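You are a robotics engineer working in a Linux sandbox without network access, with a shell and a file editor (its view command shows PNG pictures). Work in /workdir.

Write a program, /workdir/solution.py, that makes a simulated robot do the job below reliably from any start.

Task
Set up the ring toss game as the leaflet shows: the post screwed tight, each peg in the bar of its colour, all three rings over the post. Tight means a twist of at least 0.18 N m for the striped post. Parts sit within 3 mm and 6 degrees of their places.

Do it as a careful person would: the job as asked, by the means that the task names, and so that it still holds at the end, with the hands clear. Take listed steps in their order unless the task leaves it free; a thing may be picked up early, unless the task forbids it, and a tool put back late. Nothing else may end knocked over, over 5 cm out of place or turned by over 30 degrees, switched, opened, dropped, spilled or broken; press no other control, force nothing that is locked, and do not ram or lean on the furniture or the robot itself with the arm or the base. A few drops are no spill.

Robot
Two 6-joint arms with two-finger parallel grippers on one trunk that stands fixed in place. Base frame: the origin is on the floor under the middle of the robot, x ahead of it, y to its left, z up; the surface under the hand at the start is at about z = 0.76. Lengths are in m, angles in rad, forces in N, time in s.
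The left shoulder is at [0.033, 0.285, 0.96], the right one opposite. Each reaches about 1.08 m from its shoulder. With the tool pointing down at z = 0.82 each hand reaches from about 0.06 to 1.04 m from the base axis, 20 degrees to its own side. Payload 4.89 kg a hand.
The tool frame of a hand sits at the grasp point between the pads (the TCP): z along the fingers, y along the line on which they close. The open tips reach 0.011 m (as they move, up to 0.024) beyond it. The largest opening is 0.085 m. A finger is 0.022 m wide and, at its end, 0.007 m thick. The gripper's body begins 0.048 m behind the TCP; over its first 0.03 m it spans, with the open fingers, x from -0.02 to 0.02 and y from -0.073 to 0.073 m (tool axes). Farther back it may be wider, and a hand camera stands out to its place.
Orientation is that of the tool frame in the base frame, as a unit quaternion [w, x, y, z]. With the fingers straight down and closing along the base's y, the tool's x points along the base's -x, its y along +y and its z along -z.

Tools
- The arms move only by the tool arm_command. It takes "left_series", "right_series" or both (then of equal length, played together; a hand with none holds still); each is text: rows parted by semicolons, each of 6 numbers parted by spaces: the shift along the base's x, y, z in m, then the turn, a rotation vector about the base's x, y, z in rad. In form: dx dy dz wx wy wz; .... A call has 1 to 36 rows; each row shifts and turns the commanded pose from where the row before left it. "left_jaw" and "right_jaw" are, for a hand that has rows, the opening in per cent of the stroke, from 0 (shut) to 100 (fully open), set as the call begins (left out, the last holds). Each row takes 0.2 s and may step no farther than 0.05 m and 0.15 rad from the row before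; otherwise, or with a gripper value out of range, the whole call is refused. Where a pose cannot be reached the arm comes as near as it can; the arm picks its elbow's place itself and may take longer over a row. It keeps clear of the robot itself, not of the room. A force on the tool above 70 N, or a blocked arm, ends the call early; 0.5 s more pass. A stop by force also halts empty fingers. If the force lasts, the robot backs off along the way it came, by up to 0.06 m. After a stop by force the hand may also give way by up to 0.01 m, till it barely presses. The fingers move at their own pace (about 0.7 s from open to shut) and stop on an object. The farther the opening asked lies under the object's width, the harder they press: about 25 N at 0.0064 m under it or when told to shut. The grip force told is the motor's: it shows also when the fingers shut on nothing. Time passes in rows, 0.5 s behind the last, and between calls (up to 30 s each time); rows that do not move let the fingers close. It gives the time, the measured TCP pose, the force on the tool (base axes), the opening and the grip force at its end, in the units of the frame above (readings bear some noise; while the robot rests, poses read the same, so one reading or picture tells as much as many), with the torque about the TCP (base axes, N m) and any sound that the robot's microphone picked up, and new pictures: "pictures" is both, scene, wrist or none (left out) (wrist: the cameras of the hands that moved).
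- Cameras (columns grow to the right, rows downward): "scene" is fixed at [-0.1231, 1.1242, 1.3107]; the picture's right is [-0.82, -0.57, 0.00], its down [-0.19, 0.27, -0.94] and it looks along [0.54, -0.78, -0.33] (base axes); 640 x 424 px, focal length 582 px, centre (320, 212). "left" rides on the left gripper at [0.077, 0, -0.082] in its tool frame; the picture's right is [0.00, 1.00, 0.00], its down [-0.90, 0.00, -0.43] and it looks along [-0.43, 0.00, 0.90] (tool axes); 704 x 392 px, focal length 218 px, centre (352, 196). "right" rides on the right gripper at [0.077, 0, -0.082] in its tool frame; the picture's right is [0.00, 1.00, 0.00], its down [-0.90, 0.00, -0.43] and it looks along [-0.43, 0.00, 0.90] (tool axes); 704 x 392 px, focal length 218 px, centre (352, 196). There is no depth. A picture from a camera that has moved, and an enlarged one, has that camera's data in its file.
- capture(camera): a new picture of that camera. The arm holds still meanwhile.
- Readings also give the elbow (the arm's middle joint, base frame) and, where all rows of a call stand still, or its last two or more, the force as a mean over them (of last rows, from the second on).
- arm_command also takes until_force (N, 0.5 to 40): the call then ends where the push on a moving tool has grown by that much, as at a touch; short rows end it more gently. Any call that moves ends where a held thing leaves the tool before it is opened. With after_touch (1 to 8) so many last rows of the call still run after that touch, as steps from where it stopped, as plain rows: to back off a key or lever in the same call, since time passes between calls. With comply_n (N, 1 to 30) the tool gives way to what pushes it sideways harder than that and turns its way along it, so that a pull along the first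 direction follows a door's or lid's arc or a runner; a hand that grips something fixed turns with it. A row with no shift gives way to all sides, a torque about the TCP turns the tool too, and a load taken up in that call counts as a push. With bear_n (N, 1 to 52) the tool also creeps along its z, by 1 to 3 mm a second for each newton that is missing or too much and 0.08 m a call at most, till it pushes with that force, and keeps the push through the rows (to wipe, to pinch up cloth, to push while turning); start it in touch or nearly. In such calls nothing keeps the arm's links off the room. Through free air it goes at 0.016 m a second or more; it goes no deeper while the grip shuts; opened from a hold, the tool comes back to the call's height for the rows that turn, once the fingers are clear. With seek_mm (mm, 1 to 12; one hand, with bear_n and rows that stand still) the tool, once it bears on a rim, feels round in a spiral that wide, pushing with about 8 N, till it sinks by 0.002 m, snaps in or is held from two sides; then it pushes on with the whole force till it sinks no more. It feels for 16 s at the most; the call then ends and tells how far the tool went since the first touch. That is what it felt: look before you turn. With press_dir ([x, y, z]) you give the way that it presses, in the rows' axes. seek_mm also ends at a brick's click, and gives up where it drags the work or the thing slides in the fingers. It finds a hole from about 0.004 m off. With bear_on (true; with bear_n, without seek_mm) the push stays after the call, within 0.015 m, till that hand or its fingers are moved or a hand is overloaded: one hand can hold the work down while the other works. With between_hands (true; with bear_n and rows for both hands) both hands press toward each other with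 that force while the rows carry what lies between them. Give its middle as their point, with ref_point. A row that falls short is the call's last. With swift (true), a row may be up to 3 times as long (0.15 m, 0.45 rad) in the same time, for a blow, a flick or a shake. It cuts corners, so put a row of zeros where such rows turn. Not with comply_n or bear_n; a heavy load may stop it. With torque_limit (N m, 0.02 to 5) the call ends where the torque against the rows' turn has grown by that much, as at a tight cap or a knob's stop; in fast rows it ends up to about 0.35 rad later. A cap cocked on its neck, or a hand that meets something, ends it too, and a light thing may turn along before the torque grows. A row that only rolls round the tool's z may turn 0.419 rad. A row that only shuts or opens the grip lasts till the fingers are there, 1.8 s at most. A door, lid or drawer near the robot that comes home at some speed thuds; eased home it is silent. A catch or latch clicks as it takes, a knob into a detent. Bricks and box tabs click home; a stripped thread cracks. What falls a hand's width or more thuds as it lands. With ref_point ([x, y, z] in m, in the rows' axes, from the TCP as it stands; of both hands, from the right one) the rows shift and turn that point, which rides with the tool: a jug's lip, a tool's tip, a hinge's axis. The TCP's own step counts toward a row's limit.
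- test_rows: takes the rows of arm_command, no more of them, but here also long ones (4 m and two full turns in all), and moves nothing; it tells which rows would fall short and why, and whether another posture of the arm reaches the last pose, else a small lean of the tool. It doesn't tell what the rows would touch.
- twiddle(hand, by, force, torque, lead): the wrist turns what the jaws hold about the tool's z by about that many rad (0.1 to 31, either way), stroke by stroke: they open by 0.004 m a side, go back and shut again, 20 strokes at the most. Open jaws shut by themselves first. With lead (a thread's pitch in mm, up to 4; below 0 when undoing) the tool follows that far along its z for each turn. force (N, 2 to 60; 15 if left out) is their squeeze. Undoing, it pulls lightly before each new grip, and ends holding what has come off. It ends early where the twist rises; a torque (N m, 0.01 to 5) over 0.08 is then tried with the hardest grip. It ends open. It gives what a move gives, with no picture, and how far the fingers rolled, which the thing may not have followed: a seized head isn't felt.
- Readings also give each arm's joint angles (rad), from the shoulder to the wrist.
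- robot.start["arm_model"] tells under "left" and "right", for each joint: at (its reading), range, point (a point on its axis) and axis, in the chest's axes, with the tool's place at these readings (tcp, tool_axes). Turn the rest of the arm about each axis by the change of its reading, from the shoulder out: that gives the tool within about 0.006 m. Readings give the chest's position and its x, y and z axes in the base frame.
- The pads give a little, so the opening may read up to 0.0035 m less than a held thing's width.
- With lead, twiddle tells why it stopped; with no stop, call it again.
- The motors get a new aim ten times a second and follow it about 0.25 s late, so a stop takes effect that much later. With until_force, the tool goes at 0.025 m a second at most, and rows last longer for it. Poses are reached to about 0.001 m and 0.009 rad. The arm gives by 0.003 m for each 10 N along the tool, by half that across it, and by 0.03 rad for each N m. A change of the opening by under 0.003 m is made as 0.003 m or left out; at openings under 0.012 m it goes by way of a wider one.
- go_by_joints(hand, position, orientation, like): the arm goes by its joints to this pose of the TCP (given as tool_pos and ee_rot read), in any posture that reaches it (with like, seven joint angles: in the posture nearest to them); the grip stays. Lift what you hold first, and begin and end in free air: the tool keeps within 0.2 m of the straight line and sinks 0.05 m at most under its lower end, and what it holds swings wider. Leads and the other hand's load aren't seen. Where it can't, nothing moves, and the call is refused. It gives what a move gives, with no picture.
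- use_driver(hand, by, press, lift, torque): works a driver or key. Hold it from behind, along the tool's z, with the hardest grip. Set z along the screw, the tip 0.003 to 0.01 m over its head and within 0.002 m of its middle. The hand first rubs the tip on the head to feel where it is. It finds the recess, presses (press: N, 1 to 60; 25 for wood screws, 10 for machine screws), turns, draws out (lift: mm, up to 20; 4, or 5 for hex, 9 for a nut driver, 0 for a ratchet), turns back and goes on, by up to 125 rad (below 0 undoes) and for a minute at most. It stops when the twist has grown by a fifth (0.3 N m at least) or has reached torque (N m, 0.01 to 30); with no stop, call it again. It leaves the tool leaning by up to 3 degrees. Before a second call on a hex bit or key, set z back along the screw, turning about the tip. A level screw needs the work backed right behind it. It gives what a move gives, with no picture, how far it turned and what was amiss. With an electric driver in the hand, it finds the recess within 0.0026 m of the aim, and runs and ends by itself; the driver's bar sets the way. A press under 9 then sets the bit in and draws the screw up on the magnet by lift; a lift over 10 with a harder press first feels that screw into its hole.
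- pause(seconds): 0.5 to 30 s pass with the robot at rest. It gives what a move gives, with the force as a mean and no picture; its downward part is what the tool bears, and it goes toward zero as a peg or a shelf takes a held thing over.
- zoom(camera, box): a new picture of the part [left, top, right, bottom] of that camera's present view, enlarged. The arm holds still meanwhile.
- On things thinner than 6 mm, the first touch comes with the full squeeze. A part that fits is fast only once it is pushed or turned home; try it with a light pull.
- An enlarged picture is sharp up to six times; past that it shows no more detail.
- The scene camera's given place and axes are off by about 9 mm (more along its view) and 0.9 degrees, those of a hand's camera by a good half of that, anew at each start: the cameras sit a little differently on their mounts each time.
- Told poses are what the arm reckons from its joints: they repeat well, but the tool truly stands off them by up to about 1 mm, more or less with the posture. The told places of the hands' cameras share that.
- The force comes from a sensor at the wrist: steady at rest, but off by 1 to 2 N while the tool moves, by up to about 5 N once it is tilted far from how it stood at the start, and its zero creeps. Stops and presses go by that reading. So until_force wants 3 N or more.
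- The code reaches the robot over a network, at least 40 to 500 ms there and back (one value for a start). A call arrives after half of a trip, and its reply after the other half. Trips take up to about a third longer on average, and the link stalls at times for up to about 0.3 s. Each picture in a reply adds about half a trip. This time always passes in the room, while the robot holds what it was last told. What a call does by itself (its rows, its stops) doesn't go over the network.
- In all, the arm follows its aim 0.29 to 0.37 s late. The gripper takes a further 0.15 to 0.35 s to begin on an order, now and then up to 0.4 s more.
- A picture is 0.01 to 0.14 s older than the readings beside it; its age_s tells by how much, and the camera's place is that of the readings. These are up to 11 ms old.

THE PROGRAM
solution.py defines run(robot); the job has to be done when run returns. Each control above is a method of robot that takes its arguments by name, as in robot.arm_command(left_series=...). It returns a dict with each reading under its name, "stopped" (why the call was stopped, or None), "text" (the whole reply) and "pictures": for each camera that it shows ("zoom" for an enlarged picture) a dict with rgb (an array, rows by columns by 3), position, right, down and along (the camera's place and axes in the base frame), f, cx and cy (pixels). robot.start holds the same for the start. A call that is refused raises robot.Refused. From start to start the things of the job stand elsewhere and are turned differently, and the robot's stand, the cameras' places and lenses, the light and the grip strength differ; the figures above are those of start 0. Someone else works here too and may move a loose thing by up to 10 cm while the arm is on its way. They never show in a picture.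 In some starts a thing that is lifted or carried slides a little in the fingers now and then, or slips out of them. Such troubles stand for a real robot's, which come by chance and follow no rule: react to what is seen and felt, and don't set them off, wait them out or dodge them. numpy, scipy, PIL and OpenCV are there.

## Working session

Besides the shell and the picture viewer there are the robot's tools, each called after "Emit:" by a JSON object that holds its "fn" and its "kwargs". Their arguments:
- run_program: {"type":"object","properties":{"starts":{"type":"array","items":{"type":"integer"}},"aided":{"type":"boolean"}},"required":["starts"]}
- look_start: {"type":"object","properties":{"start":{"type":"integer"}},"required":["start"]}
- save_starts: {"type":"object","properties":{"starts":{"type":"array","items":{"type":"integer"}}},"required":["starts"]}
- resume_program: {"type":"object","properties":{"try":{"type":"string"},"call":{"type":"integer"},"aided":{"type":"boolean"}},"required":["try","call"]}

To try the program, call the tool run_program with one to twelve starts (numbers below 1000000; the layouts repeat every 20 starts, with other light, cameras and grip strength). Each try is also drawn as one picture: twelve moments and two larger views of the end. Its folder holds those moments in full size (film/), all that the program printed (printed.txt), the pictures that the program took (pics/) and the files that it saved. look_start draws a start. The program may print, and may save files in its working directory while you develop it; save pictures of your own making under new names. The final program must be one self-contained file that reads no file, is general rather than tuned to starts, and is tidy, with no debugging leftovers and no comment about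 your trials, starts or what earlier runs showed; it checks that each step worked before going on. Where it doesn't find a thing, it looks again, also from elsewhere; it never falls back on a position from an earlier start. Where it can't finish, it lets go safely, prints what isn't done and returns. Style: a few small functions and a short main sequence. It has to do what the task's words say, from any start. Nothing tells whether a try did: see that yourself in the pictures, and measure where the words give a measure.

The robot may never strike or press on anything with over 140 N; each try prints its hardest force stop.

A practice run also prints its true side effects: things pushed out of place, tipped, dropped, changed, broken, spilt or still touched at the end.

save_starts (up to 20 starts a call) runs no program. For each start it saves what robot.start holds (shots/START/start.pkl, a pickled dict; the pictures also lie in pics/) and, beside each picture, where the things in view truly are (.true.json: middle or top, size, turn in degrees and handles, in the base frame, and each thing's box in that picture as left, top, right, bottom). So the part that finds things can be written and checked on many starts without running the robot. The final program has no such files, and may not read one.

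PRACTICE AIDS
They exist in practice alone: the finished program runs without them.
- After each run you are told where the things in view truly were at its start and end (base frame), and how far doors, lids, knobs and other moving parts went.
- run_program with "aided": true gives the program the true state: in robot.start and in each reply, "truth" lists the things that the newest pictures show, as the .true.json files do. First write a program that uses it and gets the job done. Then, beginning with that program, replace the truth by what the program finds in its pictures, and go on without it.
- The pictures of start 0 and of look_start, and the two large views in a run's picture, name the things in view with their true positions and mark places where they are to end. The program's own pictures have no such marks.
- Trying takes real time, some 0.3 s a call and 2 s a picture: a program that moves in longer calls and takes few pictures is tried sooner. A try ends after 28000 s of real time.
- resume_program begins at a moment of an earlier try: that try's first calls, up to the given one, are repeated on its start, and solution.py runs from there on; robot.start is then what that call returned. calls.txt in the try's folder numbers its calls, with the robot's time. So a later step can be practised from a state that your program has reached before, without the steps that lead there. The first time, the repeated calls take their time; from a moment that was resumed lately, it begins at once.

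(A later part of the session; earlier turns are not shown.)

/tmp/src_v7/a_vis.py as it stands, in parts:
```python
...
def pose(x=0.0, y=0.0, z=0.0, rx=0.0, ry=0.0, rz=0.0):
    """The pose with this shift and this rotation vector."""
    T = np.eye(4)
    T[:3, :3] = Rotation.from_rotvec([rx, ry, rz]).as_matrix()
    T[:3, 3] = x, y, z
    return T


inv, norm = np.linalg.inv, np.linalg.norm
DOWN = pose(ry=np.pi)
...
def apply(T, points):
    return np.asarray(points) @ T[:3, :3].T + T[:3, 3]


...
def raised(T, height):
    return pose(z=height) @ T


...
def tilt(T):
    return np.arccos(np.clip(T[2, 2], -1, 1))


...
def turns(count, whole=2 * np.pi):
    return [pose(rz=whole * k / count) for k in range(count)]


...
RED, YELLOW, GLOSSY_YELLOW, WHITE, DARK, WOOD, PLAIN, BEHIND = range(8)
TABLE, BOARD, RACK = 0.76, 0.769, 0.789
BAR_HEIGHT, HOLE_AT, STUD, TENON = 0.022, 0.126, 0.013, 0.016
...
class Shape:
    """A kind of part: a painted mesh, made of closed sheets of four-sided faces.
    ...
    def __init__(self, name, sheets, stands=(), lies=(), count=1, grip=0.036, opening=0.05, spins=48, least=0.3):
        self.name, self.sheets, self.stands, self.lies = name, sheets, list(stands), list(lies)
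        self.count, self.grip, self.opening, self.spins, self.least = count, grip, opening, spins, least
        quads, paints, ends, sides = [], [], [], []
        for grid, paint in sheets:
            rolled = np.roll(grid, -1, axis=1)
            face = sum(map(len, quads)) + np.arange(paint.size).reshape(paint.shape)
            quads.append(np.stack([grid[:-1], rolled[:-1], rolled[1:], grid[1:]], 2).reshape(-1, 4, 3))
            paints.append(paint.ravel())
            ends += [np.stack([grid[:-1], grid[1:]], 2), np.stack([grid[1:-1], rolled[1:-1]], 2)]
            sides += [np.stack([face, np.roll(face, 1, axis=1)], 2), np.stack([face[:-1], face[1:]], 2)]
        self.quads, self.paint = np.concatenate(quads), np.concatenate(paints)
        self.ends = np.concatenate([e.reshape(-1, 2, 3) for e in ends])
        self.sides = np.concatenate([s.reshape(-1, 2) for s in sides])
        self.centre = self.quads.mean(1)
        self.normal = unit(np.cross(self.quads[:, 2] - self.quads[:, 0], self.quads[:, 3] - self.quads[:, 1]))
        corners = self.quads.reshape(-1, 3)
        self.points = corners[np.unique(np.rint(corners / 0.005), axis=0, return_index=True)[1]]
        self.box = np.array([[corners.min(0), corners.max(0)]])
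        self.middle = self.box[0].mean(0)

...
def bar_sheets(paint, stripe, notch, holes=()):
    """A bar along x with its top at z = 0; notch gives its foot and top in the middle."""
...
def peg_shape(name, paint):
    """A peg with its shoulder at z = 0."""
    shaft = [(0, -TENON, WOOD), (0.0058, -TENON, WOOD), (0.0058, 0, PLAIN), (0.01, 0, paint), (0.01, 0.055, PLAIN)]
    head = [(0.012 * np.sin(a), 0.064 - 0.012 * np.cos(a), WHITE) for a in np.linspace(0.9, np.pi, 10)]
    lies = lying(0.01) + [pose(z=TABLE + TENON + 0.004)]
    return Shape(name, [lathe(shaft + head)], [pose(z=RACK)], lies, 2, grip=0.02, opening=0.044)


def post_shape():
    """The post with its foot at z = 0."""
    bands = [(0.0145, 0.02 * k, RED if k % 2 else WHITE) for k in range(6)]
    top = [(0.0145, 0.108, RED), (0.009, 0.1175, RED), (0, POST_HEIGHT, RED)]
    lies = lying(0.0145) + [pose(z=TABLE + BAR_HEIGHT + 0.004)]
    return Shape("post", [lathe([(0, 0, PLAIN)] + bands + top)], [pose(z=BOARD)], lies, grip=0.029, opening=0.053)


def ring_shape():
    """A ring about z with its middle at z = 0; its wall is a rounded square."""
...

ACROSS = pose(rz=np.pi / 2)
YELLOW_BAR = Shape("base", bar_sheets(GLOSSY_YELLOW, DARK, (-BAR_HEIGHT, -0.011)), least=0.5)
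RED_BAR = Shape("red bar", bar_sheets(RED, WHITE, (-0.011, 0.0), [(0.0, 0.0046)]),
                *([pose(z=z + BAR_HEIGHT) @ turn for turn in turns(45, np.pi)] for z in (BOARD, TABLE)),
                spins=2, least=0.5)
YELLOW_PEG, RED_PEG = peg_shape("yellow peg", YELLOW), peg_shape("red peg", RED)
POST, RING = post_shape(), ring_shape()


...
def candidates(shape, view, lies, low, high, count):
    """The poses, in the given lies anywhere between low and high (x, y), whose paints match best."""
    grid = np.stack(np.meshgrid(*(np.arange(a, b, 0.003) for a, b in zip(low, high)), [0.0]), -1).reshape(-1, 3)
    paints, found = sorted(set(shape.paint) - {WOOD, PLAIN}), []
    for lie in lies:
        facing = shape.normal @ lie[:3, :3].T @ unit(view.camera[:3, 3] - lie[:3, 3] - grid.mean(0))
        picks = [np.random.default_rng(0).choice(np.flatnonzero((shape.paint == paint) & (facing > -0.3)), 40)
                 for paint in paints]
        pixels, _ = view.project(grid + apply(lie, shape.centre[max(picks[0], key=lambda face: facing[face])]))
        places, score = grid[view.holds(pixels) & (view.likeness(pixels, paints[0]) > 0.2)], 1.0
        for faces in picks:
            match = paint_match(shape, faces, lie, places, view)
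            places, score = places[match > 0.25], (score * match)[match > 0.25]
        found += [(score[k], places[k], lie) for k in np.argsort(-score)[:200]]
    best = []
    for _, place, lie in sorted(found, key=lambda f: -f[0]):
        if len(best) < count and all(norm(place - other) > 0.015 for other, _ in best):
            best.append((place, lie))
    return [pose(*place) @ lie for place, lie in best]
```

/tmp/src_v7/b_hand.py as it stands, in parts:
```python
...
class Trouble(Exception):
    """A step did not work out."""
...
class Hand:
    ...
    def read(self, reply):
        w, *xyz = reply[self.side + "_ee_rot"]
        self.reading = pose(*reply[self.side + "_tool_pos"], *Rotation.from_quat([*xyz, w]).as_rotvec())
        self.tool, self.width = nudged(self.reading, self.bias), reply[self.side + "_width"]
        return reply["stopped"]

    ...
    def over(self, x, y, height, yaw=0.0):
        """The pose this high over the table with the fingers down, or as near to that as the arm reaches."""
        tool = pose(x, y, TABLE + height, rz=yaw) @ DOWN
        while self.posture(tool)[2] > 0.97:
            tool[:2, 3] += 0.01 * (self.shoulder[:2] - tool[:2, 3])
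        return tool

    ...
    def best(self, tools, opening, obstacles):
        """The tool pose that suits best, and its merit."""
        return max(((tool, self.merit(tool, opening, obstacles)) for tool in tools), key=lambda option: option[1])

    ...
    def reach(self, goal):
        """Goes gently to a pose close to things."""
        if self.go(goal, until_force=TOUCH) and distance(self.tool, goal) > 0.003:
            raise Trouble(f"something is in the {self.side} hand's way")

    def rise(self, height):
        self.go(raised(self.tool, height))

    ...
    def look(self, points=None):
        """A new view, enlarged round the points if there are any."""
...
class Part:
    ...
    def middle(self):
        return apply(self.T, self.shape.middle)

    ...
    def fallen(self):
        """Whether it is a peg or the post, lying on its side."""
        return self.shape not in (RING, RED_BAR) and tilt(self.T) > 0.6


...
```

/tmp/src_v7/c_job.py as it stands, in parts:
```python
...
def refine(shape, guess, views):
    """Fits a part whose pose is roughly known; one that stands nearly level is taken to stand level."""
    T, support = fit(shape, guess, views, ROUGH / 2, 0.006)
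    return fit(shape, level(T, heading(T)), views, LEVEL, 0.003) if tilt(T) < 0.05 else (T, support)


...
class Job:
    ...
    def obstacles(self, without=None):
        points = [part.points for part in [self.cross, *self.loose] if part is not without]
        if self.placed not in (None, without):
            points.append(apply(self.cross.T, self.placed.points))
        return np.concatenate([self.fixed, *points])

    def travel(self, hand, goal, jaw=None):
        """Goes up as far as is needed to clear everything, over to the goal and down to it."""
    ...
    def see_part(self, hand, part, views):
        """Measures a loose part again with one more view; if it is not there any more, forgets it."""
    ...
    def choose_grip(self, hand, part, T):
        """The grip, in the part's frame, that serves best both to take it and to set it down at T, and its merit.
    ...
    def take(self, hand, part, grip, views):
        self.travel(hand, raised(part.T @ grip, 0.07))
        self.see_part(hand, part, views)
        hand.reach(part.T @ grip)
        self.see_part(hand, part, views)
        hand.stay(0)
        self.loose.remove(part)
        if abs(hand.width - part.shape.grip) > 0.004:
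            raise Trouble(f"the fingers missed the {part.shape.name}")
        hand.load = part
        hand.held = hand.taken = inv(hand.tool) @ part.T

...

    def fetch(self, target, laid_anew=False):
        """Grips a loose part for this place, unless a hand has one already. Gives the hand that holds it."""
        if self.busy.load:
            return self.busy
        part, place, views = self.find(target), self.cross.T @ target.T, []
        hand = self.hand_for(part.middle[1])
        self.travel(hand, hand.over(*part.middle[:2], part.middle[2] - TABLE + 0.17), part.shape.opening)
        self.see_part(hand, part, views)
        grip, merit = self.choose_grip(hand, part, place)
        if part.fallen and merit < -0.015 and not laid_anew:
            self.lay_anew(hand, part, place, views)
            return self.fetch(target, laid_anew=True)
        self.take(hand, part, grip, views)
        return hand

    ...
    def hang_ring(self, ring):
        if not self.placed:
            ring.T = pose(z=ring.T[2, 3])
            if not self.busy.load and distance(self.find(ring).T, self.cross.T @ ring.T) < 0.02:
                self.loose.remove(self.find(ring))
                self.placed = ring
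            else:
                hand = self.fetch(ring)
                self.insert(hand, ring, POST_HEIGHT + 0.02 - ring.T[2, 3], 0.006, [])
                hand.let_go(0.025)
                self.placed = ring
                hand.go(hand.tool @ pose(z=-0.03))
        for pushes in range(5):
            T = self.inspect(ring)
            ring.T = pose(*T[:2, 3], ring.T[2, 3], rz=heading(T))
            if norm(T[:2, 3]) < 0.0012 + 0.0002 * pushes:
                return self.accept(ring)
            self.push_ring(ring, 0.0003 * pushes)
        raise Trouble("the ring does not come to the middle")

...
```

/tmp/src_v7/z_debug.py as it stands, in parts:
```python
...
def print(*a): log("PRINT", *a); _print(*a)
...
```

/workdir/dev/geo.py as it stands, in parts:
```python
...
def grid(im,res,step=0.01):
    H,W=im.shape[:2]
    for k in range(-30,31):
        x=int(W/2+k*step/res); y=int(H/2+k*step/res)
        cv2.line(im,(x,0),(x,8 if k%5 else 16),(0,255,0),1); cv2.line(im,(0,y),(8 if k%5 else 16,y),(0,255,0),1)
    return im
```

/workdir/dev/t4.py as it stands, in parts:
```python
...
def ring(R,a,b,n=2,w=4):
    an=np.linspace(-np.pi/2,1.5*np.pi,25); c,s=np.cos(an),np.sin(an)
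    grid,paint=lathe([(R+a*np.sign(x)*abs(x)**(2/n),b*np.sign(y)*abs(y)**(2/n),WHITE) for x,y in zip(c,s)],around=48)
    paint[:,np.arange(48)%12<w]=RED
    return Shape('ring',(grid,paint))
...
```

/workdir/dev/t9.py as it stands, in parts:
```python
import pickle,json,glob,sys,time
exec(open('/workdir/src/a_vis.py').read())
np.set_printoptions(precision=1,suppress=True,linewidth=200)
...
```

View /workdir/runs/029_start205/film.png

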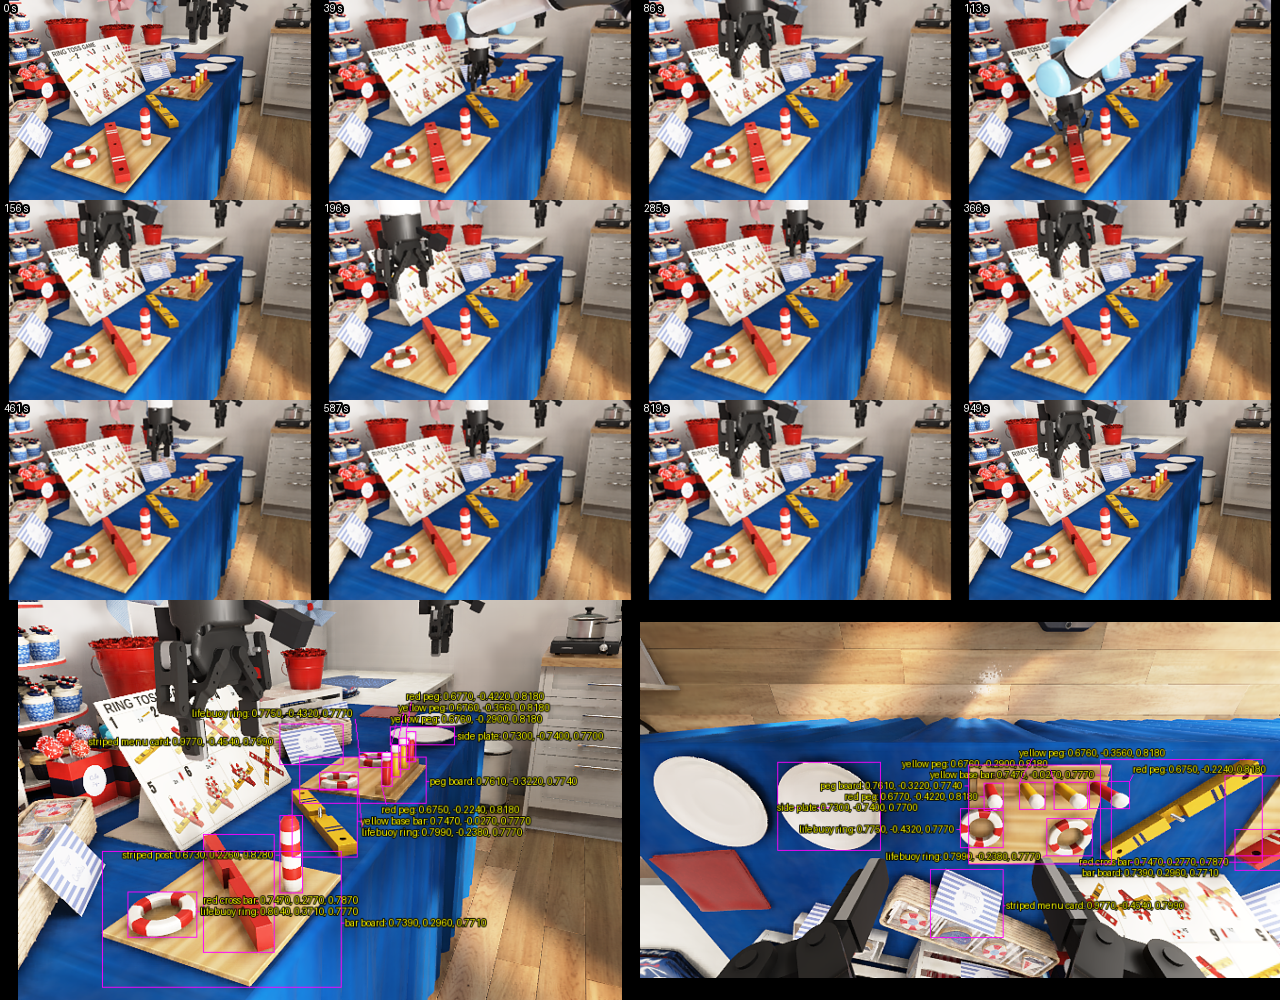

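```bash
cd /workdir; cut -c1-220 runs/029_start205/calls.txt | sed -n 25,70p
```

```text
25 76.7 s zoom
26 79.5 s arm_command
27 79.9 s zoom
28 86.1 s arm_command
29 89.4 s arm_command
30 89.8 s zoom
31 92.6 s arm_command
32 93.0 s zoom
33 98.8 s arm_command
34 99.1 s zoom
35 103.0 s arm_command
36 105.7 s arm_command
37 106.1 s zoom
38 110.4 s arm_command
39 110.8 s zoom
40 113.5 s arm_command
41 115.3 s arm_command
42 117.3 s arm_command
43 121.0 s arm_command
44 121.3 s zoom
45 124.1 s arm_command
46 124.5 s zoom
47 134.2 s arm_command
48 134.6 s zoom
49 140.6 s arm_command
50 144.4 s arm_command
51 144.7 s zoom
52 147.5 s arm_command
53 147.9 s zoom
54 156.0 s arm_command
55 160.7 s arm_command
56 161.2 s zoom
57 164.0 s arm_command
58 164.4 s zoom
59 172.9 s arm_command
60 175.3 s arm_command
61 175.7 s zoom
62 178.3 s arm_command
63 178.7 s zoom
64 183.9 s arm_command
65 186.3 s arm_command
66 186.7 s zoom
67 189.2 s arm_command
68 189.6 s zoom
69 196.1 s arm_command
70 196.5 s zoom
```

View /workdir/runs/029_start939/film.png

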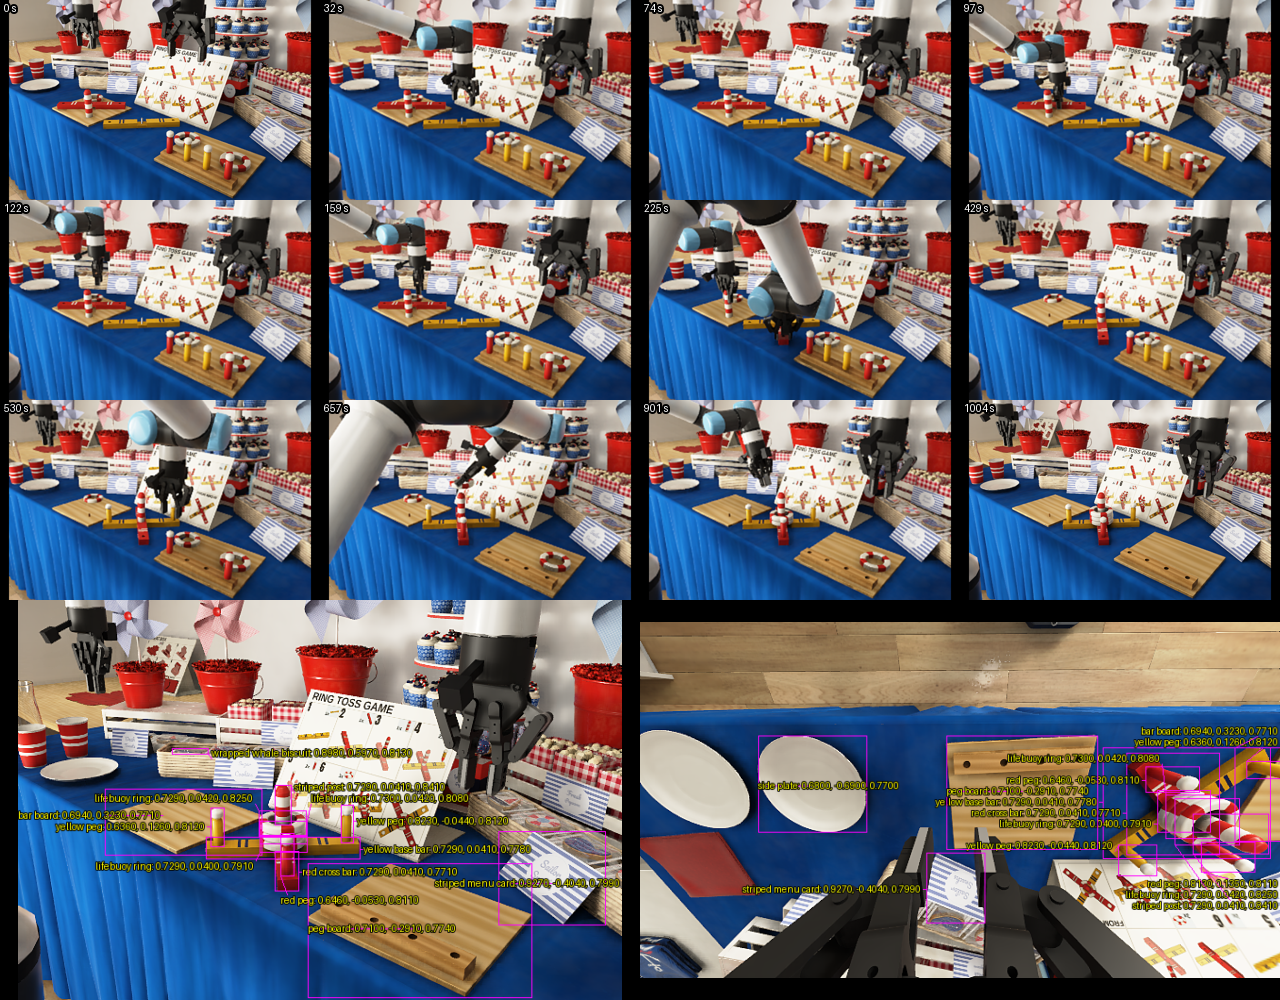

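```bash
cd /workdir; cat runs/029_start939/printed.txt; wc -l runs/029_start939/calls.txt; cat src/z_debug.py; cat dev/build.sh; cat /tmp/extra1.py; cat dev/state.py; ls runs/029_start939/pics | tail -120 | grep png | tr '\n' ' '
```

```text
A step failed: the red bar slipped out of the fingers.
A step failed: the red bar slipped out of the fingers.
A step failed: the ring does not go down into its place.
A step failed: the ring does not go down into its place.
A step failed: the ring does not go down into its place.
The game is set up.
397 runs/029_start939/calls.txt


# ================================================================ DEBUG
import pickle, sys, time, traceback
np.set_printoptions(precision=4, suppress=True, linewidth=170)
def mm(A, B):
    d = between(A, B); return np.round(np.r_[d[:3] * 1000, np.degrees(d[3:])], 1)
NOW = {"t": 0, "n": 0, "calls": 0, "job": None, "depth": 0}
_print = print
def log(*a):
    with open("log.txt", "a") as f: _print(f"[{NOW['calls']} {NOW['t']:.0f}s]", *a, file=f)
def print(*a): log("PRINT", *a); _print(*a)
STATES = {}
def snapshot():
    j = NOW["job"]
    if j is None: return
    P = lambda p: p and (p.shape.name, p.T.copy())
    d = {k: v for k, v in vars(j).items() if isinstance(v, (int, float, np.ndarray)) and k != "fixed"}
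    d.update(busy=j.busy.side, placed=P(j.placed), cross=P(j.cross), loose=[P(p) for p in j.loose], built=[P(p) for p in j.built])
    for h in (j.left, j.right): d[h.side] = dict(mount=h.mount, bias=h.bias, load=P(h.load), held=h.held, taken=h.taken)
    STATES[NOW["calls"]] = d; STATES["fixed"] = j.fixed
def restore(robot, d):
    SH = {s.name: s for s in (YELLOW_BAR, RED_BAR, POST, RING, RED_PEG, YELLOW_PEG)}; SH["cross"] = SH["yellow bar"] = YELLOW_BAR
    robot.start = dict(robot.start, pictures={s: dict(f=217.9, cx=352.0, cy=196.0) for s in ("left", "right")})
    robot.start["chest position"] = [0, 0, 0.96]; robot.start["arm_model"] = {s: dict(point=[[0.06, y, 0]]) for s, y in (("left", 0.42), ("right", -0.42))}
    if "left_tool_pos" not in robot.start: robot.start.update({k: v for k, v in robot.r.pause(seconds=0.5).items() if k != "pictures"}); NOW["calls"] += 1
    j = Job(robot); P = lambda p: p and Part(SH[p[0]], np.array(p[1]))
    for k, v in d.items():
        if k in ("left", "right"):
            h = getattr(j, k); vars(h).update(v); h.load = P(v["load"]); h.read(robot.start)
        elif k == "busy": j.busy = getattr(j, v)
        else: setattr(j, k, P(v) if k in ("cross", "placed") else [P(p) for p in v] if k in ("loose", "built") else v)
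    for p in j.built: j.cross.shape = j.cross.shape.joined(p.shape, p.T)
    NOW["job"] = j
    return j
def carry_on(j):
    """Goes on from a restored state."""
    steps = leaflet(j)[len(j.built):]
    if j.placed: steps[0][1].T = j.placed.T; j.placed = steps[0][1]
    if NOW.get("survey"): j.free_hands(); j.survey(j.busy.tool[1, 3])
    steps = steps[:NOW.get("steps", 9)]
    while steps and j.attempt(*steps[0]): del steps[0]
    j.attempt(j.finish); print("left", len(steps))
class Spy:
    def __init__(self, robot): self.r = robot; self.Refused = robot.Refused; self.start = robot.start
    def __getattr__(self, name):
        def call(**k):
            r = getattr(self.r, name)(**k); NOW["calls"] += 1; NOW["t"] = r.get("time", NOW["t"])
            snapshot()
            side = k.get("hand") or ("left" if "left_series" in k else "right")
            if name != "zoom" and (r["stopped"] or "bear_n" in k or name == "twiddle" or k.get(side + "_jaw") == 0 or "sound" in r["text"]):
                extra = " ".join(l for l in r["text"].split("\n") if l.startswith(("sound", "fingers", "strokes", "seek", "heard")))
                log("   ", name, side[0], {a: b for a, b in k.items() if "series" not in a and a not in("press_dir","hand")}, r[side + "_tool_pos"], r[side + "_width"], r[side + "_wrist_force"], r[side + "_gripper_force"], (r["stopped"] or "").replace("the force on the tool changed by as much as was asked; the commanded pose now lies on the row's line, as far along as the tool got", "TOUCH").replace("stopped in ", "")[:130], extra)
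            return r
        return call
_look = Hand.look
def look(self, points=None):
    v = _look(self, points); NOW["n"] += 1; v.n = NOW["n"]; return v
Hand.look = look
_View = View.__init__
def View_init(self, picture, mount, tool, opening, load=None, held=None):
    _View(self, picture, mount, tool, opening, load, held)
    d = {k: picture[k] for k in ("right", "down", "along", "position", "f", "cx", "cy")}
    d.update(png=cv2.imencode(".png", picture["rgb"])[1].tobytes(), mount=mount, tool=tool, opening=opening, load=load and load.name, held=held)
    pickle.dump(d, open(f"v{NOW['n'] + 1:03d}.pkl", "wb"))
View.__init__ = View_init
_fit = fit
FITS = []
def fit(shape, guess, views, slack, reach=0.005, axes=np.eye(4)):
    T, s = _fit(shape, guess, views, slack, reach, axes)
    who = sys._getframe(1).f_code.co_name
    FITS.append((who, shape.name + str(len(NOW["job"].built) if NOW["job"] else 0) * (shape.name == "base"), guess, [v.n for v in views], list(slack), reach, axes, T, s))
    if who not in ("<listcomp>", "detect", "see_load", "<genexpr>", "refine") and reach > 0.0015:
        log("   fit", who, shape.name, [v.n for v in views], T[:3, 3], mm(guess, T), round(s, 2))
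    return T, s
def traced(name, after=None):
    f = getattr(Job, name)
    def g(self, *a, **k):
        NOW["job"] = self
        if after is None: log(name, *[getattr(getattr(x, "shape", 0), "name", getattr(x, "side", "")) for x in a])
        before = a[0].held if name == "see_load" else None
        r = f(self, *a, **k)
        if after: after(self, r, before, *a)
        return r
    setattr(Job, name, g)
for n_ in ("lay_bar", "screw_post", "set_peg", "hang_ring", "hold_cross", "bring_back"): traced(n_)
traced("push_ring", lambda j, r, b, *a: log("   pushed", j.busy.side, j.busy.attitude(j.busy.tool), np.round(j.busy.posture(j.busy.tool)[1:], 2)))
traced("survey", lambda j, r, b, *a: log("survey", np.round(a, 2), "; ".join(f"{p.shape.name} {p.middle.round(3)}" + f" tilt {tilt(p.T):.2f}" * int(tilt(p.T) > 0.05) for p in j.loose if abs(p.middle[1] - a[0]) < 0.25)))
traced("calibrate", lambda j, r, b, h: log("mount", h.side, between(np.eye(4), h.mount)))
traced("see_load", lambda j, r, b, h, v: log("   held", v.n, mm(b, h.held), np.round([f[-1] for f in FITS[-9:]], 2)))
traced("inspect", lambda j, r, b, p: log("   INSPECT", p.shape.name, mm(pose(0, 0, p.T[2, 3], rz=heading(r)) if p.shape is RING else level(p.T, heading(r)), r), np.round(max(f[-1] for f in FITS[-6:] if f[1] == p.shape.name), 2)))
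traced("see_part", lambda j, r, b, h, p, vs: log("   part", p.shape.name, vs[-1].n, p.T[:3, 3], round(tilt(p.T), 2), np.round([f[-1] for f in FITS[-2:]], 2)))
traced("line_up", lambda j, r, b, h, *a: log("   seat", h.attitude(r), mm(h.tool, r), np.round(h.posture(h.tool)[1:], 3)))
traced("choose_grip", lambda j, r, b, h, p, T: sys._getframe(2).f_code.co_name == "fetch" and log("   grip", h.attitude(p.T @ r[0]), round(r[1], 4)))
traced("lay_anew")
_run = run
def run(robot):
    t0 = time.time()
    try: _run(Spy(robot))
    except Exception: print(traceback.format_exc()[-400:])
    pickle.dump(FITS, open("fits.pkl", "wb")); pickle.dump(STATES, open("states.pkl", "wb")); log("END", round(time.time() - t0))
cd /workdir/src; if [ "$1" = final ]; then cat a_vis.py b_hand.py c_job.py > ../solution.py; else cat a_vis.py b_hand.py c_job.py z_debug.py $1 > ../solution.py; fi; cd ..; python3 -c "import solution" && wc -l solution.py; rm -rf __pycache__
def _run(robot):
    robot.start = dict(robot.start, pictures={s: dict(f=217.9, cx=352.0, cy=196.0) for s in ("left", "right")})
    robot.start["chest position"] = [0, 0, 0.96]; robot.start["arm_model"] = {s: dict(point=[[0.06, y, 0]]) for s, y in (("left", 0.42), ("right", -0.42))}
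    if "left_tool_pos" not in robot.start: robot.start.update({k: v for k, v in robot.r.pause(seconds=0.5).items() if k != "pictures"})
    job = Job(robot); steps = leaflet(job)[:1]
    if job.attempt(job.get_ready):
        while steps and job.attempt(*steps[0]): del steps[0]
    job.attempt(job.finish); print("left", len(steps))
"""usage: state.py FOLDER CALL BODY.py -> builds solution.py with the job state at that call embedded"""
import sys,pickle,base64,os,zlib
import numpy as np
folder,call,body=sys.argv[1:4]
S=pickle.load(open(f'/workdir/runs/{folder}/states.pkl','rb'))
call=int(call); k=max(c for c in S if c!='fixed' and c<=call)
d=dict(S[k]); d['fixed']=S['fixed']
print('state',k,[p[0] for p in d['built']],[p[0] for p in d['loose']],d['left']['load'] and d['left']['load'][0],d['right']['load'] and d['right']['load'][0])
open('/tmp/extra.py','w').write("import base64,zlib\nSTATE=pickle.loads(zlib.decompress(base64.b64decode(%r)))\n"%base64.b64encode(zlib.compress(pickle.dumps(d))).decode()+open(body).read())
os.system('sh /workdir/dev/build.sh /tmp/extra.py')
240_zoom.png 242_zoom.png 249_zoom.png 251_zoom.png 253_zoom.png 262_zoom.png 264_zoom.png 267_zoom.png 270_zoom.png 272_zoom.png 277_zoom.png 279_zoom.png 281_zoom.png 286_zoom.png 289_zoom.png 291_zoom.png 295_zoom.png 298_zoom.png 300_zoom.png 303_zoom.png 305_zoom.png 315_zoom.png 317_zoom.png 320_zoom.png 322_zoom.png 325_zoom.png 327_zoom.png 332_zoom.png 334_zoom.png 341_zoom.png 343_zoom.png 346_zoom.png 352_zoom.png 354_zoom.png 358_zoom.png 364_zoom.png 366_zoom.png 369_zoom.png 372_zoom.png 374_zoom.png 380_zoom.png 382_zoom.png 388_zoom.png 390_zoom.png 393_zoom.png 400_zoom.png 402_zoom.png 405_zoom.png 408_zoom.png 410_zoom.png 415_zoom.png 417_zoom.png 419_zoom.png 422_zoom.png 424_zoom.png 430_zoom.png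 432_zoom.png 435_zoom.png 441_zoom.png 443_zoom.png 
```

```bash
cd /workdir; awk '$2>625 && $2<800 {printf "%s:%s:%s ", $1,$2,substr($4,1,4)}' runs/029_start939/calls.txt; echo; cat runs/029_start939/pics/277_zoom.json; python3 - <<'E'
import cv2,numpy as np,json,glob
fs=sorted(glob.glob('/workdir/runs/029_start939/pics/*_zoom.png'))
calls=[l.split() for l in open('/workdir/runs/029_start939/calls.txt') if 'zoom' in l]
print(len(fs),len(calls))
sel=[(f,c) for f,c in zip(fs,calls) if 625<float(c[1])<790]
ims=[]
for f,c in sel[:20]:
    im=cv2.resize(cv2.imread(f),(400,223)); cv2.putText(im,f"{f[-12:-9]} call {c[0]} {c[1]}s",(4,16),0,0.5,(0,255,0),2); ims.append(im)
while len(ims)%4: ims.append(0*ims[0])
cv2.imwrite('/tmp/m.png',np.vstack([np.hstack(ims[i:i+4]) for i in range(0,len(ims),4)]))
E
```

```text
229:628.8:arm_ 230:631.3:arm_ 231:631.4:zoom 232:635.2:arm_ 233:635.3:zoom 234:637.6:arm_ 235:639.3:arm_ 236:641.7:arm_ 237:644.6:arm_ 238:644.7:zoom 239:646.4:arm_ 240:646.4:zoom 241:648.1:arm_ 242:648.2:zoom 243:654.4:arm_ 244:657.0:arm_ 245:661.3:arm_ 246:661.4:zoom 247:663.1:arm_ 248:667.5:arm_ 249:667.5:zoom 250:669.2:arm_ 251:669.3:zoom 252:675.6:arm_ 253:678.2:arm_ 254:682.5:arm_ 255:682.6:zoom 256:684.4:arm_ 257:688.7:arm_ 258:688.8:zoom 259:690.5:arm_ 260:690.5:zoom 261:692.2:arm_ 262:692.2:zoom 263:693.9:arm_ 264:694.0:zoom 265:700.3:arm_ 266:702.0:arm_ 267:704.1:arm_ 268:707.1:arm_ 269:713.4:arm_ 270:715.2:arm_ 271:717.1:arm_ 272:718.9:arm_ 273:724.2:arm_ 274:724.2:zoom 275:726.5:arm_ 276:726.5:zoom 277:730.3:arm_ 278:730.4:zoom 279:733.9:arm_ 280:733.9:zoom 281:739.8:arm_ 282:742.3:arm_ 283:742.4:zoom 284:746.3:arm_ 285:746.4:zoom 286:748.7:arm_ 287:750.4:arm_ 288:752.8:arm_ 289:755.8:arm_ 290:755.8:zoom 291:757.5:arm_ 292:757.5:zoom 293:764.1:arm_ 294:765.8:arm_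 295:767.4:arm_ 296:769.7:arm_ 297:775.5:arm_ 298:775.5:zoom 299:780.1:arm_ 300:780.2:zoom 301:787.0:arm_ 302:792.1:arm_ 303:792.2:zoom 304:794.5:arm_ 305:796.1:arm_ 306:797.4:arm_ 
{"position": [0.7016, 0.0025, 1.0677], "right": [0.8415, 0.5402, -0.0051], "down": [0.5078, -0.7942, -0.3337], "along": [-0.1844, 0.2782, -0.9427], "f": 217.9, "cx": 352.0, "cy": 196.0, "age_s": 0.025}123 123
```

View /tmp/m.png

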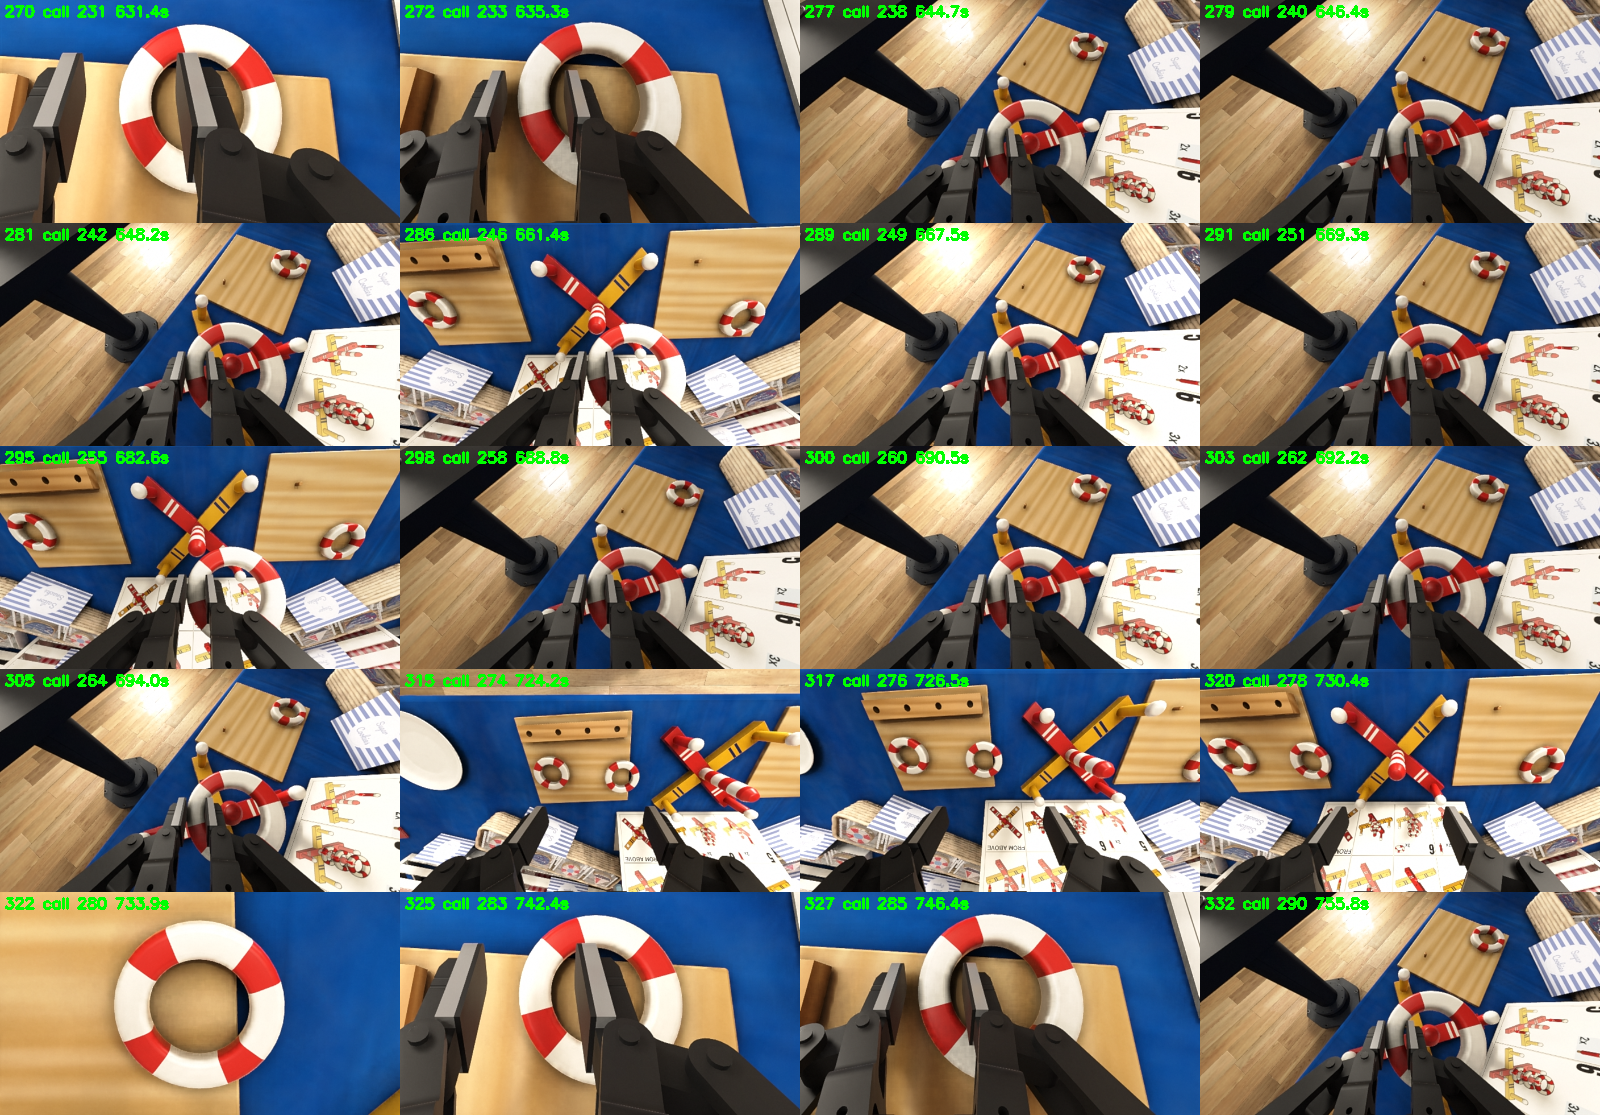

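```bash
cd /workdir; cp solution.py /tmp/final_v7.py; cat > /tmp/extra2.py <<'E'
def _run(robot):
    print(robot.start["text"][:900])
    for cam in ("right","scene"):
        robot.r.capture(camera=cam)
    robot.r.zoom(camera="scene", box=[100,130,330,330])
E
sh dev/build.sh /tmp/extra2.py
```

```text
1170 solution.py
```

Emit:
{"fn": "resume_program", "kwargs": {"try": "029_start939", "call": 243}}

```text
start 939: the program ran to its end; ended at 655 s after 3 calls; force stops 0; side effects: toss ring is still touched; picture: runs/030_start939/film.png
truly, at the start (base frame, m): yellow base bar middle [0.732, 0.042, 0.777], turned -87.0 degrees; red cross bar middle [0.694, 0.323, 0.78], turned -46.0 degrees; red peg middle [0.62, -0.196, 0.818], turned -87.0 degrees; yellow peg middle [0.624, -0.262, 0.818], turned -87.0 degrees; yellow peg middle [0.627, -0.328, 0.818], turned -87.0 degrees; red peg middle [0.63, -0.393, 0.818], turned -87.0 degrees; lifebuoy ring middle [0.756, 0.4, 0.777], turned -88.0 degrees; lifebuoy ring middle [0.742, -0.175, 0.777], turned 37.0 degrees; lifebuoy ring middle [0.731, -0.364, 0.777], turned -35.0 degrees; striped post middle [0.63, 0.251, 0.828], turned -88.0 degrees; bar board middle [0.694, 0.323, 0.771], turned -88.0 degrees; peg board middle [0.71, -0.291, 0.774], turned -87.0 degrees; striped menu card middle [0.944, 0.406, 0.802], turned -55.0 degrees; wrapped whale biscuit middle [0.969, 0.501, 0.831], turned -53.0 degrees; ring toss leaflet middle [0.97, 0.03, 0.893], turned -90.0 degrees
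truly, at the end (base frame, m): yellow base bar middle [0.729, 0.041, 0.778], turned -87.0 degrees; red cross bar middle [0.729, 0.041, 0.771], turned 49.0 degrees; red peg middle [0.645, -0.054, 0.811], turned -84.0 degrees; yellow peg middle [0.636, 0.126, 0.812], turned -46.0 degrees; yellow peg middle [0.822, -0.044, 0.812], turned -52.0 degrees; red peg middle [0.812, 0.135, 0.811], turned -70.0 degrees; lifebuoy ring middle [0.756, 0.4, 0.777], turned -88.0 degrees; lifebuoy ring middle [0.727, 0.034, 0.794], turned 63.0 degrees; lifebuoy ring middle [0.731, -0.364, 0.777], turned -35.0 degrees; striped post middle [0.729, 0.041, 0.841], turned -144.0 degrees; ring toss leaflet middle [0.97, 0.03, 0.893], turned -90.0 degrees; peg board middle [0.71, -0.291, 0.774], turned -87.0 degrees; bar board middle [0.694, 0.323, 0.771], turned -88.0 degrees; wrapped whale biscuit middle [0.898, 0.597, 0.813], turned -54.0 degrees; wrapped whale biscuit middle [0.9, 0.597, 0.795], turned -56.0 degrees; side plate middle [0.68, 0.79, 0.77], turned -90.0 degrees
time: 654.4
left_tool_pos: [0.6094, 0.4917, 1.0596]
left_ee_rot: [0.004, 0.0, 1.0, 0.001]
left_wrist_force: [-0.2, -1.3, -0.4]
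left_torque: [0.14, -0.02, -0.02]
left_width: 0.0425
left_gripper_force: 0.1
left_joint angles: [-0.374, 0.122, 0.0, 1.656, 1.787, 1.569, -0.375]
left_elbow: [0.1111, 0.4331, 1.3819]
right_tool_pos: [0.701, 0.0073, 0.8145]
right_ee_rot: [-0.338, 0.447, 0.807, 0.185]
right_wrist_force: [0.1, 0.0, -0.3]
right_torque: [0.13, 0.08, -0.01]
right_width: 0.0195
right_gripper_force: 42.4
right_joint angles: [0.195, 0.929, 0.0, 1.164, 1.744, 0.845, 1.073]
right_elbow: [0.3919, -0.3472, 1.2151]
right joints allow a turn about the tool's z of: [1.92, -4.014]
chest position: [0.0, -0.0002, 0.9599]
chest axes: [[1.0, 0.0, 0.0], [0.0, 1.0, 0.0], [0.0, 0.0, 1.0]]
stopped in row 7 (right hand): the force on the tool changed by as much as was asked; the commanded pose now lies on
```

```bash
cd /workdir; python3 - <<'E'
import re
def sub(path, old, new):
    s=open(path).read(); assert s.count(old)==1,(path,old,s.count(old)); open(path,'w').write(s.replace(old,new))
A,B,C='src/a_vis.py','src/b_hand.py','src/c_job.py'
sub(A,'''ACROSS = pose(rz=np.pi / 2)
YELLOW_BAR = Shape("base", bar_sheets(GLOSSY_YELLOW, DARK, (-BAR_HEIGHT, -0.011)), least=0.5)
RED_BAR = Shape("red bar", bar_sheets(RED, WHITE, (-0.011, 0.0), [(0.0, 0.0046)]),
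                *([pose(z=z + BAR_HEIGHT) @ turn for turn in turns(45, np.pi)] for z in (BOARD, TABLE)),
                spins=2, least=0.5)
YELLOW_PEG, RED_PEG = peg_shape("yellow peg", YELLOW), peg_shape("red peg", RED)
POST, RING = post_shape(), ring_shape()
''','''def rolled(quarters):
    """A roll of a bar about the line through its middle."""
    return pose(z=-BAR_HEIGHT / 2, rx=quarters * np.pi / 2) @ pose(z=BAR_HEIGHT / 2)


def red_bar_shape():
    """The red bar; it may fall on either side or on its back."""
    stands = [pose(z=z + BAR_HEIGHT) @ turn for z in (BOARD, TABLE) for turn in turns(45, np.pi)]
    lies = [raised(T, height) @ rolled(k) for T in stands[45:] for k, height in ((1, 0.012), (2, 0.005), (3, 0.012))]
    return Shape("red bar", bar_sheets(RED, WHITE, (-0.011, 0.0), [(0.0, 0.0046)]), stands, lies, spins=2, least=0.5)


ACROSS = pose(rz=np.pi / 2)
YELLOW_BAR = Shape("base", bar_sheets(GLOSSY_YELLOW, DARK, (-BAR_HEIGHT, -0.011)), least=0.5)
YELLOW_PEG, RED_PEG = peg_shape("yellow peg", YELLOW), peg_shape("red peg", RED)
RED_BAR, POST, RING = red_bar_shape(), post_shape(), ring_shape()
''')
sub(A,'''            rolled = np.roll(grid, -1, axis=1)
''','''            beside = np.roll(grid, -1, axis=1)
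''')
sub(A,"np.stack([grid[:-1], rolled[:-1], rolled[1:], grid[1:]], 2)","np.stack([grid[:-1], beside[:-1], beside[1:], grid[1:]], 2)")
sub(A,"np.stack([grid[1:-1], rolled[1:-1]], 2)","np.stack([grid[1:-1], beside[1:-1]], 2)")
sub(A,'''        picks = [np.random.default_rng(0).choice(np.flatnonzero((shape.paint == paint) & (facing > -0.3)), 40)
                 for paint in paints]
''','''        picks = [np.random.default_rng(0).choice(np.flatnonzero((shape.paint == paint) & (facing > -0.3)), 40)
                 for paint in paints if facing[shape.paint == paint].max() > 0.3]
''')
sub(B,'''        """Whether it is a peg or the post, lying on its side."""
        return self.shape not in (RING, RED_BAR) and tilt(self.T) > 0.6
''','''        """Whether it has fallen over; a ring has no wrong side."""
        return self.shape is not RING and tilt(self.T) > 0.6
''')
sub(C,'''    def fetch(self, target, laid_anew=False):''','''    def tip_bar(self, hand, bar):
        """Tips the red bar with the fingertips by a quarter turn, towards standing on its foot."""
        views = []
        for yaw in (0.9, -0.9):
            self.travel(hand, hand.over(*bar.middle[:2], 0.18, yaw), 0.025)
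            views.append(hand.look(bar.points))
        bar.T, _ = max((refine(RED_BAR, bar.T @ rolled(k), views) for k in range(4)), key=lambda f: f[1])
        if not bar.fallen:
            return
        on_back = tilt(bar.T) > 2.3
        wide, high = (RED_BAR.grip, BAR_HEIGHT) if on_back else (BAR_HEIGHT, RED_BAR.grip)
        x, y, _ = bar.T[:3, 1 if on_back else 2]
        edge = pose(*bar.middle, rz=np.arctan2(y, x)) @ pose(-wide / 2, 0, -high / 2)
        angles = np.linspace(0, np.arctan2(wide, high) + 0.3, 4)
        way = [pose(wide + 0.006, 0, high - 0.007)] + [pose(*apply(pose(ry=-a), [wide, 0, high - 0.007])) for a in angles]
        tips = [pose(ry=lean) @ pose(0.011, 0, 0.024) @ DOWN @ turn for lean in (0, 0.3) for turn in turns(2)]
        tool, _ = hand.best([edge @ way[0] @ tip for tip in tips], 0.025, self.obstacles(bar))
        self.travel(hand, tool)
        for point in way[1:]:
            hand.reach(edge @ point @ inv(edge @ way[0]) @ tool)
        self.loose.remove(bar)
        hand.rise(0.05)

    def fetch(self, target, laid_anew=False):''')
sub(C,'''        self.see_part(hand, part, views)
        grip, merit = self.choose_grip(hand, part, place)
''','''        self.see_part(hand, part, views)
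        if part.fallen and part.shape is RED_BAR:
            self.tip_bar(hand, part)
            raise Trouble("the red bar had fallen over")
        grip, merit = self.choose_grip(hand, part, place)
''')
sub(C,"POST_HEIGHT + 0.02 - ring.T[2, 3], 0.006, [])","POST_HEIGHT + 0.02 - ring.T[2, 3], 0.011, [])")
sub('src/z_debug.py','"hold_cross", "bring_back"','"hold_cross", "bring_back", "tip_bar"')
E
sh dev/build.sh /tmp/extra1.py; cat dev/lab.py | head -60
```

```text
1208 solution.py
import sys,pickle,glob,os
for f in ('a_vis','b_hand','c_job'): exec(open(f'/workdir/src/{f}.py').read())
np.set_printoptions(precision=4,suppress=True,linewidth=170)
SH={s.name:s for s in (YELLOW_BAR,RED_BAR,POST,RING,RED_PEG,YELLOW_PEG)}
class _J: lay_bar=screw_post=set_peg=hang_ring=None
_s=YELLOW_BAR
for _k,(_,_p) in enumerate(leaflet(_J)): SH['base%d'%_k]=_s; _s=_s.joined(_p.shape,_p.T)
SH['cross']=CROSS=SH['base1']; SH['yellow bar']=YELLOW_BAR
def mm(A,B):
    d=between(A,B); return np.round(np.r_[d[:3]*1000,np.degrees(d[3:])],1)
def rd(r): return '/workdir/runs/%03d_start%s'%(int(r.split('/')[0]),r.split('/')[1]) if '/' in str(r) else glob.glob('/workdir/runs/%03d_*'%int(r))[0]
def V(r,n):
    d=pickle.load(open(rd(r)+'/v%03d.pkl'%n,'rb')); d['rgb']=cv2.imdecode(np.frombuffer(d['png'],np.uint8),1)
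    v=View(d,d['mount'],d['tool'],d['opening'],SH.get(d.get('load')),d.get('held')); v.raw=d['rgb']; v.n=n; return v
def F(r): return pickle.load(open(rd(r)+'/fits.pkl','rb'))
def overlay(view,items,scale=1.0,crop=None):
    im=cv2.resize(view.raw[...,::-1].copy(),None,fx=scale,fy=scale,interpolation=cv2.INTER_CUBIC)
    for shape,T in items:
        o=outline(shape,T,view); p,at,n,_=find_edges(shape,T,view,0.001)
        ok={tuple(q) for q,m in zip(p,np.sum((view.project(apply(T,p))[0]-at)*n,1)) if abs(m)<0.8+0.0004*view.f/distance(view.camera,T)}
        for q,u in zip(o[0],o[1]): cv2.circle(im,tuple(np.rint(((u+0.5)*scale-0.5)*16).astype(int)),18,(0,255,0) if tuple(q) in ok else (255,0,255),-1,cv2.LINE_AA,4)
    if crop:
        shape,T=items[0]; u=(view.project(apply(T,shape.middle))[0]*scale).astype(int)
        im=cv2.copyMakeBorder(im,900,900,900,900,0); im=im[900+u[1]-crop[1]//2:900+u[1]+crop[1]//2,900+u[0]-crop[0]//2:900+u[0]+crop[0]//2]
    cv2.putText(im,str(view.n),(4,18),0,0.6,(0,255,0),2)
    return im
def save(ims,cols):
    ims=list(ims)
    while len(ims)%cols: ims.append(ims[0]*0)
    cv2.imwrite('/workdir/dev/a.png',np.vstack([np.hstack(ims[i:i+cols]) for i in range(0,len(ims),cols)]))
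if __name__=='__main__':
    r=sys.argv[1]; sc=float(sys.argv[2]); fits=F(r) if os.path.exists(rd(r)+'/fits.pkl') else []
    ims=[]
    for n in map(int,sys.argv[4:]):
        last={}
        for f in fits:
            if n in f[3] and f[0] not in('detect','<listcomp>') and (f[1] not in last or f[0]!='see_load' or f[8]>last[f[1]][1]): last[f[1]]=(f[7],f[8])
        ims.append(overlay(V(r,n),[(SH[k],t[0]) for k,t in last.items()],sc))
    save(ims,int(sys.argv[3]))
```

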